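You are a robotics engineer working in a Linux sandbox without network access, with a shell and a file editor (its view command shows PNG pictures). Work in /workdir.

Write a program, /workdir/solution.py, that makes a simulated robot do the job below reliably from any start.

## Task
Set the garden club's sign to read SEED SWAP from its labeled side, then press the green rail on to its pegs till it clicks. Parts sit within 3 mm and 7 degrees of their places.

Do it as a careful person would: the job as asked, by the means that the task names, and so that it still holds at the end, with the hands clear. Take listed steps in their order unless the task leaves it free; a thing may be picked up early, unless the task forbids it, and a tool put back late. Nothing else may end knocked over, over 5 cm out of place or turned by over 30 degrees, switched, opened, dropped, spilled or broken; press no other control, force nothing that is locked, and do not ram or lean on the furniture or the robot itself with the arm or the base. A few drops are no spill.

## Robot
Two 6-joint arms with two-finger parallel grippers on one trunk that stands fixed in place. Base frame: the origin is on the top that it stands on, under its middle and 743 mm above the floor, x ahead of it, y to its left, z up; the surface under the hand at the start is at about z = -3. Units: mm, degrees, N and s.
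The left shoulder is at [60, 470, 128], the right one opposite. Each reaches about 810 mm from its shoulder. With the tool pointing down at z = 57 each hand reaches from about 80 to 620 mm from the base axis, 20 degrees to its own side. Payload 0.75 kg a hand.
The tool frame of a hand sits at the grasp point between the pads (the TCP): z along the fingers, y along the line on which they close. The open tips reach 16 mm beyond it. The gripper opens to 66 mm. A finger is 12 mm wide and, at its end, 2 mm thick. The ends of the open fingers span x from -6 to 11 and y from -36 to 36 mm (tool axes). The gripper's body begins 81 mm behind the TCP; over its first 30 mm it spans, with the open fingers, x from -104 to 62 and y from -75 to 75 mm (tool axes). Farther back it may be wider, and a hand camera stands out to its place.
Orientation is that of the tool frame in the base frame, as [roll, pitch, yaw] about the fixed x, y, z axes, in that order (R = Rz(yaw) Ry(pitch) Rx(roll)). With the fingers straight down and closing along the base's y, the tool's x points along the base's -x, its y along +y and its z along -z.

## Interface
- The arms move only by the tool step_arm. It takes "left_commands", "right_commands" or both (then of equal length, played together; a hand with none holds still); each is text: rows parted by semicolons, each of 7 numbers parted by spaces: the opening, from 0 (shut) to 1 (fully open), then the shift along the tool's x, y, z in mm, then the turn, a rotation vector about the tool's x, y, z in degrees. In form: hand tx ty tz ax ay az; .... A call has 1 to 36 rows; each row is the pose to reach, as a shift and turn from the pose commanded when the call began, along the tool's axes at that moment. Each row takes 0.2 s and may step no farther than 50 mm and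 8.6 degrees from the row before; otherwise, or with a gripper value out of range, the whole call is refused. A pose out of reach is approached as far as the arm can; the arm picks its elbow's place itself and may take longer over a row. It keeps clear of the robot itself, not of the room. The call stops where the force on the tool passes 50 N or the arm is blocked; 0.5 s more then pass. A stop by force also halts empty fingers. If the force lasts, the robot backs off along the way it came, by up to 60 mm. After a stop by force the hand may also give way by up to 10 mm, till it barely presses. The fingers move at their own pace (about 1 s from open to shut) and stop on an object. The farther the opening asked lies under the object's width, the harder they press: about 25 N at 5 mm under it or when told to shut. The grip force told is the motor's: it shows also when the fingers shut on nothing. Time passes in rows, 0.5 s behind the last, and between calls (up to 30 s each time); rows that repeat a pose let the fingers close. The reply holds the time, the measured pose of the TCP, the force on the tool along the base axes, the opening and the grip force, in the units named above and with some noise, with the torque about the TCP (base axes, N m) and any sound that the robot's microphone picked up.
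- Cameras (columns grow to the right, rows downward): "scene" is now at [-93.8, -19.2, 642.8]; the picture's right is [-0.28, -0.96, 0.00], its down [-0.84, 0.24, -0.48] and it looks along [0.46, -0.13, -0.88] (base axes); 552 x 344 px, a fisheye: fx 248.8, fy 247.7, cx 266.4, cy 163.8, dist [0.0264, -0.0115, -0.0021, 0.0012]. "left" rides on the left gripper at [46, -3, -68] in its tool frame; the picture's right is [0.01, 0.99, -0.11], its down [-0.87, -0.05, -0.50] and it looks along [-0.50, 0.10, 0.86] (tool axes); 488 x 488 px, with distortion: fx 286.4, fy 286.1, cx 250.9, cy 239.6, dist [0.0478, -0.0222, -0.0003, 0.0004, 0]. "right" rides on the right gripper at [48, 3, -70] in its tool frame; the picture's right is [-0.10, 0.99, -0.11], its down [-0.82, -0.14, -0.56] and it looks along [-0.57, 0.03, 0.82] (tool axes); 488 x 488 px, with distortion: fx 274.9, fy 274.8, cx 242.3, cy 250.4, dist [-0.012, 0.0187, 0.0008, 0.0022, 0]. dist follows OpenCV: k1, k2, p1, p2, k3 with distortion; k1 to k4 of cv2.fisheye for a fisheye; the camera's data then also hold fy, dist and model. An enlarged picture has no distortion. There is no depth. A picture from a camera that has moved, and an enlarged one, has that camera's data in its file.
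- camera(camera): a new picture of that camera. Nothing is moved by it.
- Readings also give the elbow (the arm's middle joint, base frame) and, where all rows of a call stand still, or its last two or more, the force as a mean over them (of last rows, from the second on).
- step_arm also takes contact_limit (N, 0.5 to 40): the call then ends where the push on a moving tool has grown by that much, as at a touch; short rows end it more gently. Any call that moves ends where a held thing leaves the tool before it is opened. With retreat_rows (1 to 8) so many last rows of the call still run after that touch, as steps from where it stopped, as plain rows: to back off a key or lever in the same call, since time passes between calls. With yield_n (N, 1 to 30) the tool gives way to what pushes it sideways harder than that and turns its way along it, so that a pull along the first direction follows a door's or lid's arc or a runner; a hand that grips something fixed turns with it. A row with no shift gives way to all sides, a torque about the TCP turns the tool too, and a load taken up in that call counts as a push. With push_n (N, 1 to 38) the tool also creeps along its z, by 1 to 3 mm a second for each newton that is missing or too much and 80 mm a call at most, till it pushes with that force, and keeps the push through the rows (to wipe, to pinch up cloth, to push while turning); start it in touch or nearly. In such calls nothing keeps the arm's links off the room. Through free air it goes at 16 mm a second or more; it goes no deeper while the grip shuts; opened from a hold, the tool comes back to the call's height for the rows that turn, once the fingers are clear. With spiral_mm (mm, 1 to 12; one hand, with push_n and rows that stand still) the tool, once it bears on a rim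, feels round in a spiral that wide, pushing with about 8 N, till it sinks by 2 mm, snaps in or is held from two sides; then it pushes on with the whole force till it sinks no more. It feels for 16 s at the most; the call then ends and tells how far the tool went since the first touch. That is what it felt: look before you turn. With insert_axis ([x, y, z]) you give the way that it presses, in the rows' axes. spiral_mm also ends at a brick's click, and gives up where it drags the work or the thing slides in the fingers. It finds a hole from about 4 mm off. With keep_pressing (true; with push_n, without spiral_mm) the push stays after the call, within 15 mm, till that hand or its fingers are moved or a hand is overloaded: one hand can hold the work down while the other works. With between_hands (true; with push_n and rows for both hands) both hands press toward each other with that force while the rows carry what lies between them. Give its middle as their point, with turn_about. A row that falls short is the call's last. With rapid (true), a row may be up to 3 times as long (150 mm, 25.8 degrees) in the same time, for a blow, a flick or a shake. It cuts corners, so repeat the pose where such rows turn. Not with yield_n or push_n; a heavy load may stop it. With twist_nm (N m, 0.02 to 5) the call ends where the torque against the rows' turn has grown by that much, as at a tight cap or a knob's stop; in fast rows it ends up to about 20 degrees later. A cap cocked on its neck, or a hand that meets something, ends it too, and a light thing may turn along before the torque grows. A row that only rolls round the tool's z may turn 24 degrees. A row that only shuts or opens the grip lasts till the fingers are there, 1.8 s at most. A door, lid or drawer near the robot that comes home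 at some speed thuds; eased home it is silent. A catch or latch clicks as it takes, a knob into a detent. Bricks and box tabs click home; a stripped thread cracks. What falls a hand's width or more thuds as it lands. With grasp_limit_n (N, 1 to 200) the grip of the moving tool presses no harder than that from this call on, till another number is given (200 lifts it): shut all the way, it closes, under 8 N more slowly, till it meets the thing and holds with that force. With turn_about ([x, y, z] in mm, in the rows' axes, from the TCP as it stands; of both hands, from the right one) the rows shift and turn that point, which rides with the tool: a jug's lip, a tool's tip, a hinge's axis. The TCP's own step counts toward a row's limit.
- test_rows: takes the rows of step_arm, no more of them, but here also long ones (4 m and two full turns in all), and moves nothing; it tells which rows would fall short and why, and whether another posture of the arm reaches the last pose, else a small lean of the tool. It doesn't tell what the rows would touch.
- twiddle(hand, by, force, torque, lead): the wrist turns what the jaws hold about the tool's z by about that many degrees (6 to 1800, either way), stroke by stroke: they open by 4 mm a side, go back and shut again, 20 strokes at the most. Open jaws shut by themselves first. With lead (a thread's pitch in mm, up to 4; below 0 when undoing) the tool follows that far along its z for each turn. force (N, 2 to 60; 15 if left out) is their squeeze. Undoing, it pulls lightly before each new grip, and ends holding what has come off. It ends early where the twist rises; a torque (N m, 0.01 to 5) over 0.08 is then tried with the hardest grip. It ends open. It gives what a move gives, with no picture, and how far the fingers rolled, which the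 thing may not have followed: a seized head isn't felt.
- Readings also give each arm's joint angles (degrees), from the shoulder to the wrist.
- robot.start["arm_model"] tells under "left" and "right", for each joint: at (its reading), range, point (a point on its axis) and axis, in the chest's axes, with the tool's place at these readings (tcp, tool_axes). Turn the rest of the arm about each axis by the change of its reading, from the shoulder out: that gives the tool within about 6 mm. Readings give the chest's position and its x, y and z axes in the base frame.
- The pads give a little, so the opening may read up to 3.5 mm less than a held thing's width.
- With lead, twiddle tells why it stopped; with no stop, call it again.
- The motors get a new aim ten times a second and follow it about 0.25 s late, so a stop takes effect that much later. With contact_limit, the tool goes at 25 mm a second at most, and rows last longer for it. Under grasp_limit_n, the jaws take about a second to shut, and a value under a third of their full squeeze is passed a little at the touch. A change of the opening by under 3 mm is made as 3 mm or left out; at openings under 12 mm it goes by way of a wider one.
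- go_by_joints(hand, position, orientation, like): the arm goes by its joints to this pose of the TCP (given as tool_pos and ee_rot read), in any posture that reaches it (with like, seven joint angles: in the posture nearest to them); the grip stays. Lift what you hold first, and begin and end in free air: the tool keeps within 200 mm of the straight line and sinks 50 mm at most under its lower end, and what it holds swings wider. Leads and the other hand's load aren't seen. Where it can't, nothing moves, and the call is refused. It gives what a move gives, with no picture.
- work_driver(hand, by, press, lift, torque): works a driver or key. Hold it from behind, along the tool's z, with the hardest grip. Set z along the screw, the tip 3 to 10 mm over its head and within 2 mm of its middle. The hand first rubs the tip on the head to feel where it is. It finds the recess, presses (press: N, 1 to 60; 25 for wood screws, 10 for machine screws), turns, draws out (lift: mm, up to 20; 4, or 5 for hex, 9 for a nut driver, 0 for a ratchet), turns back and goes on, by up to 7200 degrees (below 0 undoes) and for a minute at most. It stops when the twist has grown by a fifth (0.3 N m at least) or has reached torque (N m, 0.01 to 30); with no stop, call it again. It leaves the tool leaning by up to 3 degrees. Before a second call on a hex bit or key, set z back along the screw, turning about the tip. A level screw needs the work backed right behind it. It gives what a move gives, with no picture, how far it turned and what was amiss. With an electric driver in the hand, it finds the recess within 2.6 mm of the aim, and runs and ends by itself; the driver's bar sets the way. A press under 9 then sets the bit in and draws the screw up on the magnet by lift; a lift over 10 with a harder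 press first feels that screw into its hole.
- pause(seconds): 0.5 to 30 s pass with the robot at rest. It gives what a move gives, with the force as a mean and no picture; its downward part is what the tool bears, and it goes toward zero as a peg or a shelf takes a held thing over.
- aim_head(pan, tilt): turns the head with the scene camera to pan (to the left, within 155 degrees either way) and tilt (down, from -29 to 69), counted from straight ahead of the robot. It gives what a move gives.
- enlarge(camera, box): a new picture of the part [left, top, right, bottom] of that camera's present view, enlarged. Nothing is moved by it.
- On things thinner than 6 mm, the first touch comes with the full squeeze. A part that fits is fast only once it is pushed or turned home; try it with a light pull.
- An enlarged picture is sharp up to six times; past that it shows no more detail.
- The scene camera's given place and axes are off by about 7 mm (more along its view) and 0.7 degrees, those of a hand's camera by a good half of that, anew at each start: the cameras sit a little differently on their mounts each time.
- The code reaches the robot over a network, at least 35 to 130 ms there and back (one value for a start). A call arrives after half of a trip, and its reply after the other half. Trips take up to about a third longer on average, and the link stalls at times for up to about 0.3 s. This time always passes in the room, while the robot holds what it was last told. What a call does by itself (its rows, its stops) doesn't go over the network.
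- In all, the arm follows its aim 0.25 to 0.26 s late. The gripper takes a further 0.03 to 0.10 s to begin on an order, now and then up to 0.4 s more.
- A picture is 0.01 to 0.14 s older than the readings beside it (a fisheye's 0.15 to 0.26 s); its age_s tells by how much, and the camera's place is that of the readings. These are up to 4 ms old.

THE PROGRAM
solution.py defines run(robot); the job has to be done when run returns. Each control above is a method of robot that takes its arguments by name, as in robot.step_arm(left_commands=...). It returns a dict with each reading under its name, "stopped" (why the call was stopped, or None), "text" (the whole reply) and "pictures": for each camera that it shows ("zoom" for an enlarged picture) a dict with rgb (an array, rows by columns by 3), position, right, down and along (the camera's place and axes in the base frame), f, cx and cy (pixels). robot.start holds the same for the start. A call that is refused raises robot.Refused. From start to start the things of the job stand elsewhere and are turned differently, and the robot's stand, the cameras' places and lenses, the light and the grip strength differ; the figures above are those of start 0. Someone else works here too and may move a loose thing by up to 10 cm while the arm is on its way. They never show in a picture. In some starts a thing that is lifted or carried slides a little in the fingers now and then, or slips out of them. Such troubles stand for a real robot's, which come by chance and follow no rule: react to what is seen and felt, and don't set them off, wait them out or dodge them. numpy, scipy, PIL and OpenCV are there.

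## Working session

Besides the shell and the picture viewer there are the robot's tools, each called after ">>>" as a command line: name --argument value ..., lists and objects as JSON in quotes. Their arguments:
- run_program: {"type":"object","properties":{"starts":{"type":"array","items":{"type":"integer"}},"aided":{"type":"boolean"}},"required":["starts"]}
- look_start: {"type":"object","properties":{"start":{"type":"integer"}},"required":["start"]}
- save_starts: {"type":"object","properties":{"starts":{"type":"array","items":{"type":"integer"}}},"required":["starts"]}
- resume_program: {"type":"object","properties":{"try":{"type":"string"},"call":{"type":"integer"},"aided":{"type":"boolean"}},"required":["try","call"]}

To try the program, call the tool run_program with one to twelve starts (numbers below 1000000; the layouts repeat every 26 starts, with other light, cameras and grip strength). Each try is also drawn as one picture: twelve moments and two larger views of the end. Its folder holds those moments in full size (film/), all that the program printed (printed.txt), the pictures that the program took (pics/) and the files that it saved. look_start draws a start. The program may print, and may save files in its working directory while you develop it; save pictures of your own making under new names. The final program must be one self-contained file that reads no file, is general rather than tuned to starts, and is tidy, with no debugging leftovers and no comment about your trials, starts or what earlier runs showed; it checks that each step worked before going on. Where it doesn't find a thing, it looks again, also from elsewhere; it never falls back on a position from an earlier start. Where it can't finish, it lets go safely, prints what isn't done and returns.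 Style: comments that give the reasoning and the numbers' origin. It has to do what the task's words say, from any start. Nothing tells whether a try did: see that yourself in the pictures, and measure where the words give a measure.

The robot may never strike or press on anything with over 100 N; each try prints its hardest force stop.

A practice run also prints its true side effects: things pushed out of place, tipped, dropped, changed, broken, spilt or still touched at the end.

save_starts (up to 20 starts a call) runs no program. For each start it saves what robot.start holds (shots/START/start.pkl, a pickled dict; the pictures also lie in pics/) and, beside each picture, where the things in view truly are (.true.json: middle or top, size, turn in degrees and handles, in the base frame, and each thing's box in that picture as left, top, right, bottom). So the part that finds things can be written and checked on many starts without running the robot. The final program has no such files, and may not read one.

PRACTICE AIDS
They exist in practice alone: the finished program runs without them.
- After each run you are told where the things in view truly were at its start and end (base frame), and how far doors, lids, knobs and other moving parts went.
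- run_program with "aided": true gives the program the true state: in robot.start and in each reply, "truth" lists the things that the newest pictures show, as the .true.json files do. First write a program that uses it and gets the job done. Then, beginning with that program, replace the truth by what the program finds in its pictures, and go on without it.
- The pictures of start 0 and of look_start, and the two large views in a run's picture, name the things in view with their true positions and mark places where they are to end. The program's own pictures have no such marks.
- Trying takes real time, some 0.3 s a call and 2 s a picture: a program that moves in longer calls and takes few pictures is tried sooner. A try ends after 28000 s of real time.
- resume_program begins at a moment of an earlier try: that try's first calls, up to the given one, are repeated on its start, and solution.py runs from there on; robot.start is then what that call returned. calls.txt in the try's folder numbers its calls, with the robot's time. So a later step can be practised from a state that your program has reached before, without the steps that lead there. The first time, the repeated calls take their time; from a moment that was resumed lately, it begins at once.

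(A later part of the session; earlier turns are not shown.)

>>> run_program --starts '[16,17,18,19,20,21,22,23,24,25]' --aided false

```text
start 16: the program ran to its end; ended at 430 s after 381 calls; force stops 0; side effects: none; picture: runs/024_start16/film.png
truly, at the start (base frame, mm): sign stand middle [163.0, -60.0, 40.0], turned -90.0 degrees; letter p tile middle [271.0, 79.0, 33.0], turned -95.0 degrees; letter e tile middle [276.0, 189.0, 33.0], turned -90.0 degrees; letter s tile middle [278.0, 244.0, 33.0], turned -92.0 degrees; letter w tile middle [299.0, -175.0, 33.0], turned -93.0 degrees; letter d tile middle [291.0, -285.0, 33.0], turned -94.0 degrees; letter s tile middle [287.0, -340.0, 33.0], turned -93.0 degrees; letter a tile middle [269.0, 24.0, 33.0], turned -93.0 degrees; letter e tile middle [283.0, -395.0, 33.0], turned 86.0 degrees; top rail middle [407.0, -193.0, 3.0], turned 81.0 degrees; letter r tile middle [295.0, -230.0, 33.0], turned -94.0 degrees; letter holder middle [291.0, -285.0, 4.0], turned -94.0 degrees; letter b tile middle [273.0, 134.0, 33.0], turned -92.0 degrees; letter holder middle [273.0, 134.0, 4.0], turned -92.0 degrees
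truly, at the end (base frame, mm): sign stand middle [163.0, -60.0, 40.0], turned -90.0 degrees; letter p tile middle [165.0, -217.0, 41.0], turned -89.0 degrees; letter e tile middle [163.0, 56.0, 41.0], turned -90.0 degrees; letter s tile middle [163.0, 97.0, 41.0], turned -90.0 degrees; letter w tile middle [164.0, -134.0, 41.0], turned -90.0 degrees; letter d tile middle [163.0, -27.0, 41.0], turned -90.0 degrees; letter s tile middle [164.0, -92.0, 41.0], turned -90.0 degrees; letter a tile middle [164.0, -175.0, 41.0], turned -90.0 degrees; letter e tile middle [163.0, 15.0, 41.0], turned -90.0 degrees; top rail middle [163.0, -60.0, 83.0], turned 90.0 degrees; letter holder middle [291.0, -285.0, 4.0], turned -94.0 degrees; letter r tile middle [295.0, -230.0, 33.0], turned -94.0 degrees; letter b tile middle [273.0, 133.0, 33.0], turned -92.0 degrees; letter holder middle [273.0, 133.0, 4.0], turned -92.0 degrees
The sign reads SEED SWAP and the rail has clicked home.

start 17: the program ran to its end; ended at 488 s after 404 calls; force stops 0; side effects: none; picture: runs/024_start17/film.png
truly, at the start (base frame, mm): sign stand middle [158.0, -44.0, 43.0], turned -80.0 degrees; letter p tile middle [313.0, -237.0, 36.0], turned -100.0 degrees; letter e tile middle [319.0, 147.0, 36.0], turned 95.0 degrees; letter s tile middle [329.0, -121.0, 36.0], turned 82.0 degrees; letter w tile middle [314.0, 205.0, 36.0], turned -85.0 degrees; letter d tile middle [297.0, -354.0, 36.0], turned -98.0 degrees; letter s tile middle [331.0, 30.0, 36.0], turned 96.0 degrees; letter a tile middle [305.0, -296.0, 36.0], turned -100.0 degrees; letter e tile middle [336.0, -29.0, 36.0], turned -84.0 degrees; top rail middle [407.0, -104.0, 3.0], turned -95.0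 degrees; letter r tile middle [321.0, -179.0, 36.0], turned -98.0 degrees; letter b tile middle [325.0, 88.0, 36.0], turned -85.0 degrees; letter holder middle [325.0, 88.0, 4.0], turned -85.0 degrees; letter holder middle [313.0, -237.0, 4.0], turned -98.0 degrees
truly, at the end (base frame, mm): sign stand middle [158.0, -44.0, 43.0], turned -80.0 degrees; letter p tile middle [189.0, -209.0, 44.0], turned -79.0 degrees; letter e tile middle [136.0, 77.0, 44.0], turned -80.0 degrees; letter s tile middle [165.0, -78.0, 44.0], turned -80.0 degrees; letter w tile middle [172.0, -121.0, 44.0], turned -80.0 degrees; letter d tile middle [152.0, -11.0, 44.0], turned -80.0 degrees; letter s tile middle [128.0, 120.0, 44.0], turned -80.0 degrees; letter a tile middle [181.0, -165.0, 44.0], turned -80.0 degrees; letter e tile middle [144.0, 34.0, 44.0], turned -80.0 degrees; top rail middle [158.0, -44.0, 88.0], turned -80.0 degrees; letter holder middle [313.0, -238.0, 4.0], turned -98.0 degrees; letter r tile middle [321.0, -179.0, 36.0], turned -98.0 degrees
The sign reads SEED SWAP and the rail has clicked home.

start 18: the program ran to its end; ended at 530 s after 417 calls; force stops 0; side effects: none; picture: runs/024_start18/film.png
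truly, at the start (base frame, mm): sign stand middle [117.0, -19.0, 41.0], turned 84.0 degrees; letter p tile middle [299.0, 117.0, 35.0], turned 85.0 degrees; letter e tile middle [319.0, 273.0, 35.0], turned 83.0 degrees; letter s tile middle [306.0, 169.0, 35.0], turned 83.0 degrees; letter w tile middle [325.0, 326.0, 35.0], turned -95.0 degrees; letter d tile middle [279.0, -31.0, 35.0], turned 82.0 degrees; letter s tile middle [251.0, -240.0, 35.0], turned 82.0 degrees; letter a tile middle [265.0, -136.0, 35.0], turned -100.0 degrees; letter e tile middle [258.0, -188.0, 35.0], turned -98.0 degrees; top rail middle [406.0, -191.0, 6.0], turned -81.0 degrees; letter b tile middle [312.0, 221.0, 35.0], turned -97.0 degrees; letter r tile middle [272.0, -84.0, 35.0], turned -98.0 degrees; letter holder middle [312.0, 221.0, 7.0], turned -97.0 degrees; letter holder middle [265.0, -136.0, 7.0], turned -98.0 degrees
truly, at the end (base frame, mm): sign stand middle [117.0, -19.0, 41.0], turned 84.0 degrees; letter p tile middle [133.0, 129.0, 43.0], turned 85.0 degrees; letter e tile middle [109.0, -90.0, 43.0], turned 84.0 degrees; letter s tile middle [120.0, 11.0, 43.0], turned 84.0 degrees; letter w tile middle [125.0, 51.0, 43.0], turned 84.0 degrees; letter d tile middle [113.0, -50.0, 43.0], turned 84.0 degrees; letter s tile middle [100.0, -168.0, 43.0], turned 84.0 degrees; letter a tile middle [129.0, 91.0, 43.0], turned 84.0 degrees; letter e tile middle [104.0, -129.0, 43.0], turned 84.0 degrees; top rail middle [117.0, -19.0, 82.0], turned -96.0 degrees; letter b tile middle [311.0, 222.0, 35.0], turned -97.0 degrees; letter holder middle [311.0, 222.0, 7.0], turned -97.0 degrees; letter holder middle [265.0, -137.0, 7.0], turned -98.0 degrees
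Trying to put the rail on: the right arm was stopped: stopped in row 8 (right hand): the held thing left the tool; the commanded pose is now the measured one
The sign reads SEED SWAP and the rail has clicked home.

start 19: the program ran to its end; ended at 568 s after 413 calls; force stops 0; side effects: none; picture: runs/024_start19/film.png
truly, at the start (base frame, mm): sign stand middle [151.0, -51.0, 42.0], turned -98.0 degrees; letter p tile middle [365.0, -74.0, 36.0], turned 79.0 degrees; letter e tile middle [318.0, 207.0, 36.0], turned 96.0 degrees; letter s tile middle [323.0, -285.0, 36.0], turned 79.0 degrees; letter w tile middle [334.0, -232.0, 36.0], turned 79.0 degrees; letter d tile middle [344.0, -180.0, 36.0], turned -101.0 degrees; letter s tile middle [329.0, 46.0, 36.0], turned 94.0 degrees; letter a tile middle [314.0, 261.0, 36.0], turned -84.0 degrees; letter e tile middle [325.0, 99.0, 36.0], turned 94.0 degrees; top rail middle [486.0, 104.0, 6.0], turned 103.0 degrees; letter r tile middle [355.0, -127.0, 36.0], turned -101.0 degrees; letter b tile middle [321.0, 153.0, 36.0], turned -86.0 degrees; letter holder middle [344.0, -180.0, 7.0], turned -101.0 degrees; letter holder middle [321.0, 153.0, 7.0], turned -86.0 degrees
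truly, at the end (base frame, mm): sign stand middle [150.0, -52.0, 42.0], turned -98.0 degrees; letter p tile middle [129.0, -203.0, 44.0], turned -98.0 degrees; letter e tile middle [165.0, 60.0, 44.0], turned -98.0 degrees; letter s tile middle [146.0, -83.0, 44.0], turned -98.0 degrees; letter w tile middle [140.0, -123.0, 44.0], turned -98.0 degrees; letter d tile middle [154.0, -20.0, 44.0], turned -98.0 degrees; letter s tile middle [171.0, 100.0, 44.0], turned -98.0 degrees; letter a tile middle [135.0, -163.0, 44.0], turned -98.0 degrees; letter e tile middle [160.0, 20.0, 44.0], turned -98.0 degrees; top rail middle [150.0, -52.0, 84.0], turned 82.0 degrees; letter holder middle [343.0, -181.0, 7.0], turned -101.0 degrees; letter b tile middle [321.0, 153.0, 36.0], turned -86.0 degrees; letter holder middle [321.0, 154.0, 7.0], turned -86.0 degrees; letter r tile middle [354.0, -128.0, 36.0], turned -101.0 degrees
The sign reads SEED SWAP and the rail has clicked home.

start 20: the program ran to its end; ended at 492 s after 384 calls; force stops 0; side effects: none; picture: runs/024_start20/film.png
truly, at the start (base frame, mm): sign stand middle [142.0, -146.0, 45.0], turned -81.0 degrees; letter p tile middle [288.0, -246.0, 38.0], turned -85.0 degrees; letter e tile middle [302.0, -361.0, 38.0], turned 95.0 degrees; letter s tile middle [271.0, 134.0, 38.0], turned 86.0 degrees; letter w tile middle [279.0, 250.0, 38.0], turned 86.0 degrees; letter d tile middle [295.0, -303.0, 38.0], turned -83.0 degrees; letter s tile middle [266.0, 76.0, 38.0], turned -92.0 degrees; letter a tile middle [273.0, -131.0, 38.0], turned -83.0 degrees; letter e tile middle [283.0, 307.0, 38.0], turned -92.0 degrees; top rail middle [405.0, 114.0, 6.0], turned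 94.0 degrees; letter r tile middle [281.0, -188.0, 38.0], turned -83.0 degrees; letter b tile middle [275.0, 192.0, 38.0], turned -94.0 degrees; letter holder middle [275.0, 192.0, 7.0], turned -94.0 degrees; letter holder middle [288.0, -246.0, 7.0], turned -83.0 degrees
truly, at the end (base frame, mm): sign stand middle [142.0, -146.0, 45.0], turned -81.0 degrees; letter p tile middle [168.0, -308.0, 47.0], turned -81.0 degrees; letter e tile middle [129.0, -70.0, 47.0], turned -81.0 degrees; letter s tile middle [115.0, 16.0, 47.0], turned -81.0 degrees; letter w tile middle [154.0, -222.0, 47.0], turned -81.0 degrees; letter d tile middle [136.0, -113.0, 47.0], turned -81.0 degrees; letter s tile middle [147.0, -180.0, 47.0], turned -81.0 degrees; letter a tile middle [161.0, -265.0, 47.0], turned -81.0 degrees; letter e tile middle [122.0, -27.0, 47.0], turned -81.0 degrees; top rail middle [142.0, -146.0, 90.0], turned 99.0 degrees; letter holder middle [289.0, -246.0, 7.0], turned -82.0 degrees; letter b tile middle [274.0, 191.0, 38.0], turned -94.0 degrees; letter r tile middle [281.0, -188.0, 38.0], turned -82.0 degrees; letter holder middle [274.0, 191.0, 7.0], turned -94.0 degrees
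The sign reads SEED SWAP and the rail has clicked home.

start 21: the program ran to its end; ended at 512 s after 419 calls; force stops 0; side effects: none; picture: runs/024_start21/film.png
truly, at the start (base frame, mm): sign stand middle [158.0, -17.0, 46.0], turned 93.0 degrees; letter p tile middle [350.0, -133.0, 39.0], turned -89.0 degrees; letter e tile middle [352.0, -252.0, 39.0], turned -89.0 degrees; letter s tile middle [353.0, -371.0, 39.0], turned 91.0 degrees; letter w tile middle [293.0, 272.0, 39.0], turned -91.0 degrees; letter d tile middle [288.0, 35.0, 39.0], turned 89.0 degrees; letter s tile middle [352.0, -311.0, 39.0], turned -92.0 degrees; letter a tile middle [292.0, 213.0, 39.0], turned 89.0 degrees; letter e tile middle [289.0, 94.0, 39.0], turned 89.0 degrees; top rail middle [532.0, -133.0, 7.0], turned 113.0 degrees; letter r tile middle [351.0, -193.0, 39.0], turned -89.0 degrees; letter b tile middle [290.0, 153.0, 39.0], turned -91.0 degrees; letter holder middle [352.0, -252.0, 8.0], turned -89.0 degrees; letter holder middle [290.0, 153.0, 8.0], turned -91.0 degrees
truly, at the end (base frame, mm): sign stand middle [158.0, -18.0, 46.0], turned 93.0 degrees; letter p tile middle [151.0, 150.0, 48.0], turned 93.0 degrees; letter e tile middle [164.0, -142.0, 48.0], turned 92.0 degrees; letter s tile middle [157.0, 17.0, 48.0], turned 92.0 degrees; letter w tile middle [154.0, 62.0, 48.0], turned 93.0 degrees; letter d tile middle [160.0, -53.0, 48.0], turned 92.0 degrees; letter s tile middle [165.0, -187.0, 48.0], turned 92.0 degrees; letter a tile middle [152.0, 106.0, 48.0], turned 93.0 degrees; letter e tile middle [162.0, -97.0, 48.0], turned 93.0 degrees; top rail middle [158.0, -18.0, 93.0], turned 92.0 degrees;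 letter holder middle [351.0, -252.0, 8.0], turned -89.0 degrees; letter r tile middle [351.0, -193.0, 39.0], turned -89.0 degrees; letter b tile middle [290.0, 154.0, 39.0], turned -92.0 degrees; letter holder middle [290.0, 154.0, 8.0], turned -92.0 degrees
The sign reads SEED SWAP and the rail has clicked home.

start 22: the program ran to its end; ended at 519 s after 418 calls; force stops 0; side effects: none; picture: runs/024_start22/film.png
truly, at the start (base frame, mm): sign stand middle [121.0, -9.0, 43.0], turned -83.0 degrees; letter p tile middle [295.0, -91.0, 36.0], turned -92.0 degrees; letter e tile middle [286.0, -251.0, 36.0], turned -94.0 degrees; letter s tile middle [292.0, 75.0, 36.0], turned 95.0 degrees; letter w tile middle [283.0, -304.0, 36.0], turned 86.0 degrees; letter d tile middle [296.0, 21.0, 36.0], turned -85.0 degrees; letter s tile middle [279.0, 234.0, 36.0], turned 95.0 degrees; letter a tile middle [283.0, 181.0, 36.0], turned -85.0 degrees; letter e tile middle [289.0, -198.0, 36.0], turned -93.0 degrees; top rail middle [430.0, 122.0, 7.0], turned 90.0 degrees; letter r tile middle [292.0, -144.0, 36.0], turned -93.0 degrees; letter holder middle [289.0, -198.0, 8.0], turned -93.0 degrees; letter b tile middle [288.0, 128.0, 36.0], turned -85.0 degrees; letter holder middle [288.0, 128.0, 8.0], turned -85.0 degrees
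truly, at the end (base frame, mm): sign stand middle [121.0, -8.0, 43.0], turned -83.0 degrees; letter p tile middle [138.0, -159.0, 44.0], turned -83.0 degrees; letter e tile middle [113.0, 63.0, 44.0], turned -84.0 degrees; letter s tile middle [125.0, -39.0, 44.0], turned -83.0 degrees; letter w tile middle [129.0, -79.0, 44.0], turned -83.0 degrees; letter d tile middle [117.0, 23.0, 44.0], turned -83.0 degrees; letter s tile middle [104.0, 143.0, 44.0], turned -83.0 degrees; letter a tile middle [134.0, -119.0, 44.0], turned -83.0 degrees; letter e tile middle [108.0, 103.0, 44.0], turned -83.0 degrees; top rail middle [121.0, -8.0, 84.0], turned 97.0 degrees; letter holder middle [288.0, -199.0, 8.0], turned -93.0 degrees; letter r tile middle [291.0, -145.0, 36.0], turned -93.0 degrees; letter b tile middle [287.0, 127.0, 36.0], turned -85.0 degrees
The sign reads SEED SWAP and the rail has clicked home.

start 23: the program ran to its end; ended at 450 s after 379 calls; force stops 0; side effects: none; picture: runs/024_start23/film.png
truly, at the start (base frame, mm): sign stand middle [144.0, 60.0, 39.0], turned -100.0 degrees; letter p tile middle [232.0, -227.0, 32.0], turned -86.0 degrees; letter e tile middle [305.0, 308.0, 32.0], turned -82.0 degrees; letter s tile middle [226.0, -71.0, 32.0], turned -86.0 degrees; letter w tile middle [230.0, -175.0, 32.0], turned 94.0 degrees; letter d tile middle [315.0, 204.0, 32.0], turned -86.0 degrees; letter s tile middle [320.0, 153.0, 32.0], turned 94.0 degrees; letter a tile middle [299.0, 360.0, 32.0], turned 93.0 degrees; letter e tile middle [234.0, -279.0, 32.0], turned 92.0 degrees; top rail middle [432.0, 86.0, 4.0], turned -77.0 degrees; letter b tile middle [310.0, 256.0, 32.0], turned -84.0 degrees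; letter holder middle [310.0, 256.0, 5.0], turned -84.0 degrees; letter r tile middle [228.0, -123.0, 32.0], turned -88.0 degrees; letter holder middle [230.0, -175.0, 5.0], turned -88.0 degrees
truly, at the end (base frame, mm): sign stand middle [145.0, 60.0, 39.0], turned -100.0 degrees; letter p tile middle [118.0, -86.0, 40.0], turned -100.0 degrees; letter e tile middle [164.0, 166.0, 40.0], turned -100.0 degrees; letter s tile middle [139.0, 30.0, 40.0], turned -100.0 degrees; letter w tile middle [132.0, -9.0, 40.0], turned -100.0 degrees; letter d tile middle [150.0, 90.0, 40.0], turned -101.0 degrees; letter s tile middle [171.0, 205.0, 40.0], turned -100.0 degrees; letter a tile middle [125.0, -47.0, 40.0], turned -100.0 degrees; letter e tile middle [157.0, 128.0, 40.0], turned -100.0 degrees; top rail middle [145.0, 60.0, 79.0], turned -100.0 degrees; letter b tile middle [308.0, 256.0, 32.0], turned -84.0 degrees; letter holder middle [308.0, 256.0, 5.0], turned -84.0 degrees; letter holder middle [230.0, -175.0, 5.0], turned -88.0 degrees; letter r tile middle [228.0, -123.0, 32.0], turned -88.0 degrees
The sign reads SEED SWAP and the rail has clicked home.

start 24: the program ran to its end; ended at 589 s after 479 calls; force stops 0; side effects: none; picture: runs/024_start24/film.png
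truly, at the start (base frame, mm): sign stand middle [114.0, 85.0, 45.0], turned 86.0 degrees; letter p tile middle [224.0, -116.0, 38.0], turned -93.0 degrees; letter e tile middle [298.0, 193.0, 38.0], turned 97.0 degrees; letter s tile middle [214.0, -281.0, 38.0], turned 87.0 degrees; letter w tile middle [211.0, -336.0, 38.0], turned -93.0 degrees; letter d tile middle [319.0, 29.0, 38.0], turned 97.0 degrees; letter s tile middle [291.0, 247.0, 38.0], turned -83.0 degrees; letter a tile middle [217.0, -226.0, 38.0], turned 87.0 degrees; letter e tile middle [312.0, 83.0, 38.0], turned 95.0 degrees; top rail middle [410.0, -191.0, 8.0], turned -105.0 degrees; letter b tile middle [305.0, 138.0, 38.0], turned -83.0 degrees; letter holder middle [305.0, 138.0, 9.0], turned -83.0 degrees; letter r tile middle [221.0, -171.0, 38.0], turned -93.0 degrees; letter holder middle [217.0, -226.0, 9.0], turned -93.0 degrees
truly, at the end (base frame, mm): sign stand middle [114.0, 85.0, 45.0], turned 86.0 degrees; letter p tile middle [123.0, 241.0, 46.0], turned 86.0 degrees; letter e tile middle [107.0, -29.0, 46.0], turned 87.0 degrees; letter s tile middle [104.0, -71.0, 46.0], turned 86.0 degrees; letter w tile middle [118.0, 159.0, 46.0], turned 87.0 degrees; letter d tile middle [112.0, 53.0, 46.0], turned 86.0 degrees; letter s tile middle [116.0, 118.0, 46.0], turned 86.0 degrees; letter a tile middle [121.0, 200.0, 46.0], turned 86.0 degrees; letter e tile middle [109.0, 12.0, 46.0], turned 86.0 degrees; top rail middle [114.0, 85.0, 88.0], turned -93.0 degrees; letter holder middle [217.0, -227.0, 9.0], turned -93.0 degrees; letter r tile middle [221.0, -172.0, 38.0], turned -93.0 degrees; letter b tile middle [305.0, 140.0, 38.0], turned -83.0 degrees; letter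 holder middle [305.0, 140.0, 9.0], turned -83.0 degrees
The sign reads SEED SWAP and the rail has clicked home.

start 25: the program ran to its end; ended at 582 s after 442 calls; force stops 0; side effects: none; picture: runs/024_start25/film.png
truly, at the start (base frame, mm): sign stand middle [128.0, -137.0, 46.0], turned 90.0 degrees; letter p tile middle [237.0, -182.0, 39.0], turned 88.0 degrees; letter e tile middle [273.0, 211.0, 39.0], turned 84.0 degrees; letter s tile middle [244.0, -65.0, 39.0], turned 88.0 degrees; letter w tile middle [279.0, 269.0, 39.0], turned -96.0 degrees; letter d tile middle [256.0, 36.0, 39.0], turned -97.0 degrees; letter s tile middle [261.0, 95.0, 39.0], turned 83.0 degrees; letter a tile middle [231.0, -299.0, 39.0], turned 87.0 degrees; letter e tile middle [234.0, -241.0, 39.0], turned 87.0 degrees; top rail middle [384.0, -134.0, 6.0], turned -105.0 degrees; letter r tile middle [241.0, -124.0, 39.0], turned -93.0 degrees; letter b tile middle [267.0, 153.0, 39.0], turned -96.0 degrees; letter holder middle [267.0, 153.0, 7.0], turned -96.0 degrees; letter holder middle [237.0, -182.0, 7.0], turned -93.0 degrees
truly, at the end (base frame, mm): sign stand middle [128.0, -137.0, 46.0], turned 90.0 degrees; letter p tile middle [128.0, 29.0, 47.0], turned 90.0 degrees; letter e tile middle [128.0, -260.0, 47.0], turned 90.0 degrees; letter s tile middle [128.0, -303.0, 47.0], turned 90.0 degrees; letter w tile middle [128.0, -59.0, 47.0], turned 90.0 degrees; letter d tile middle [128.0, -172.0, 47.0], turned 90.0 degrees; letter s tile middle [128.0, -103.0, 47.0], turned 90.0 degrees; letter a tile middle [128.0, -15.0, 47.0], turned 90.0 degrees; letter e tile middle [128.0, -216.0, 47.0], turned 90.0 degrees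; top rail middle [128.0, -137.0, 91.0], turned -90.0 degrees; letter holder middle [237.0, -183.0, 7.0], turned -93.0 degrees; letter b tile middle [266.0, 154.0, 39.0], turned -96.0 degrees; letter holder middle [266.0, 154.0, 7.0], turned -96.0 degrees; letter r tile middle [240.0, -124.0, 39.0], turned -93.0 degrees
The sign reads SEED SWAP and the rail has clicked home.
```

```bash
cd /workdir && wc -l solution.py && cat src/[0-9]*.py | grep -v 'dbg(' | diff - solution.py && echo same && python3 -m py_compile solution.py && grep -n -i -E "dbg|truth|open\(|imwrite|pickle|\.save\(|np\.load|start [0-9]+|trial|earlier run" solution.py; ls; sed -n 1,60p solution.py
```

```text
1715 solution.py
same
__pycache__
dev
old
pics
runs
shots
solution.py
src
start0
tmp
"""Sets the garden club's sign to SEED SWAP and presses its rail home.

A slot leaves a tile 1 mm of play, while the soft arms' readings are off by
several millimetres and degrees. So the program keeps a model of all parts,
made of boxes, and fits its edges to pictures. The scene camera tells where the
parts lie; a hand's camera tells where that hand, and what it holds, truly are
against the part in front of it. Every close move is checked by such a picture.

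1. Find the stand, both holders and the rail; find the label; read the tiles.
2. Plan which arm takes which tile, move them, and read the finished sign.
3. Thread the rail on to both pegs.
4. Press it till it clicks, and look whether it lies on both posts.

A step that fails is tried again with the hands parked and all parts found anew.

Units are mm, degrees and N. A pose is a 4x4 matrix; a way is six numbers, a
shift and a rotation vector along the base axes.
"""
from collections import namedtuple
from functools import lru_cache
from itertools import permutations, product

import cv2
import numpy as np
from scipy.spatial.transform import Rotation

# ---------------------------------------------------------------- the parts
# Sizes in mm, as measured in close pictures. All parts of a set are larger or
# smaller by one common factor, which the program measures (World.scale).
# Each part's frame: origin in the middle of its underside, x along it, z up.
# A tile's letter and the stand's label are on the side that faces -y.
TEXT = "SEEDSWAP"
TILE = (38.0, 8.0, 64.0)
STAND = (420.0, 72.0, 30.0)
HOLDER = (290.0, 56.0, 20.0)
RAIL = (420.4, 22.0, 18.0)
POST = (17.5, 19.6, 82.2)
STAND_SLOTS = (-159, -117, -75, -33, 33, 75, 117, 159)
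HOLDER_SLOTS = (-112, -56, 0, 56, 112)
SLOT = (39.1, 9.0)
FOOT, STAND_FOOT = 0.7, 2.5      # rounded lower edges show this far over the table
STAND_FLOOR, HOLDER_FLOOR = 16.0, 8.0      # height of the slots' bottoms
PEG_X, PEG_TOP = 197.3, 93.0
HOLE_RADIUS = 4.4

TABLE, WOOD, IVORY, GREEN, DARK = range(5)   # what a surface looks like
UP = np.array([0.0, 0.0, 1.0])


# ------------------------------------------------------------------- poses
def pose(shift=(0, 0, 0), turn=(0, 0, 0)):
    """4x4 pose from a shift and a rotation vector in degrees."""
    T = np.eye(4)
    T[:3, :3] = cv2.Rodrigues(np.radians(np.array(turn, float)))[0]
    T[:3, 3] = shift
    return T


def inv(T):
    out = np.eye(4)
```

```bash
cd /workdir && ls -d */ && ls -dt */*024* 2>/dev/null | head -20; ls dev
```

```text
__pycache__/
dev/
old/
pics/
runs/
shots/
src/
start0/
tmp/
runs/024_start24
runs/024_start25
runs/024_start22
runs/024_start19
runs/024_start21
runs/024_start17
runs/024_start18
runs/024_start23
runs/024_start20
runs/024_start16
an1.py
an2.py
an3.py
ba.py
bench.py
explore_lib.py
final.sh
hooks.py
hooks2.py
jr.py
mk.sh
mkx.sh
mont.py
plot.py
rep.py
replay.py
show.py
sum.sh
t1.py
t10.py
t11.py
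t12.py
t13.py
t14.py
t15.py
t16.py
t17.py
t18.py
t19.py
t2.py
t20.py
t21.py
t22.py
t23.py
t24.py
t25.py
t26.py
t27.py
t28.py
t29.py
t3.py
t30.py
t4.py
t5.py
t6.py
t7.py
t8.py
t9.py
verdict.py
vt.py
x1.py
x2.py
x3.py
x4.py
x5.py
x6.py
```

```bash
cd /workdir && ls runs | sed 's/.*start//' | sort -n | uniq | tr '\n' ' '; echo; cat dev/verdict.py; ls runs/024_start18; cat runs/024_start18/printed.txt; for s in 16 17 19 20 21 22 23 24 25; do echo "-- $s"; cat runs/024_start$s/printed.txt; done
```

```text
0 1 2 3 4 5 6 7 8 9 10 11 12 13 14 15 16 17 18 19 20 21 22 23 24 25 26 27 28 29 30 31 32 33 34 35 36 37 38 39 40 41 52 53 54 55 56 57 58 59 60 61 62 63 64 65 66 67 78 79 80 81 82 83 84 85 86 87 105 110 
# verdict.py NNN : true end state from the aided log (last truth seen for each thing)
from vt import *
import sys
for run in sorted(glob.glob('/workdir/runs/%s_start*'%sys.argv[1])):
    print(run, [f.split('/')[-1] for f in glob.glob(run+'/*') if 'fit_' not in f]); break
calls.txt
film
film.png
pics
printed.txt
solution.py
Trying to put the rail on: the right arm was stopped: stopped in row 8 (right hand): the held thing left the tool; the commanded pose is now the measured one
The sign reads SEED SWAP and the rail has clicked home.
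-- 16
The sign reads SEED SWAP and the rail has clicked home.
-- 17
The sign reads SEED SWAP and the rail has clicked home.
-- 19
The sign reads SEED SWAP and the rail has clicked home.
-- 20
The sign reads SEED SWAP and the rail has clicked home.
-- 21
The sign reads SEED SWAP and the rail has clicked home.
-- 22
The sign reads SEED SWAP and the rail has clicked home.
-- 23
The sign reads SEED SWAP and the rail has clicked home.
-- 24
The sign reads SEED SWAP and the rail has clicked home.
-- 25
The sign reads SEED SWAP and the rail has clicked home.
```

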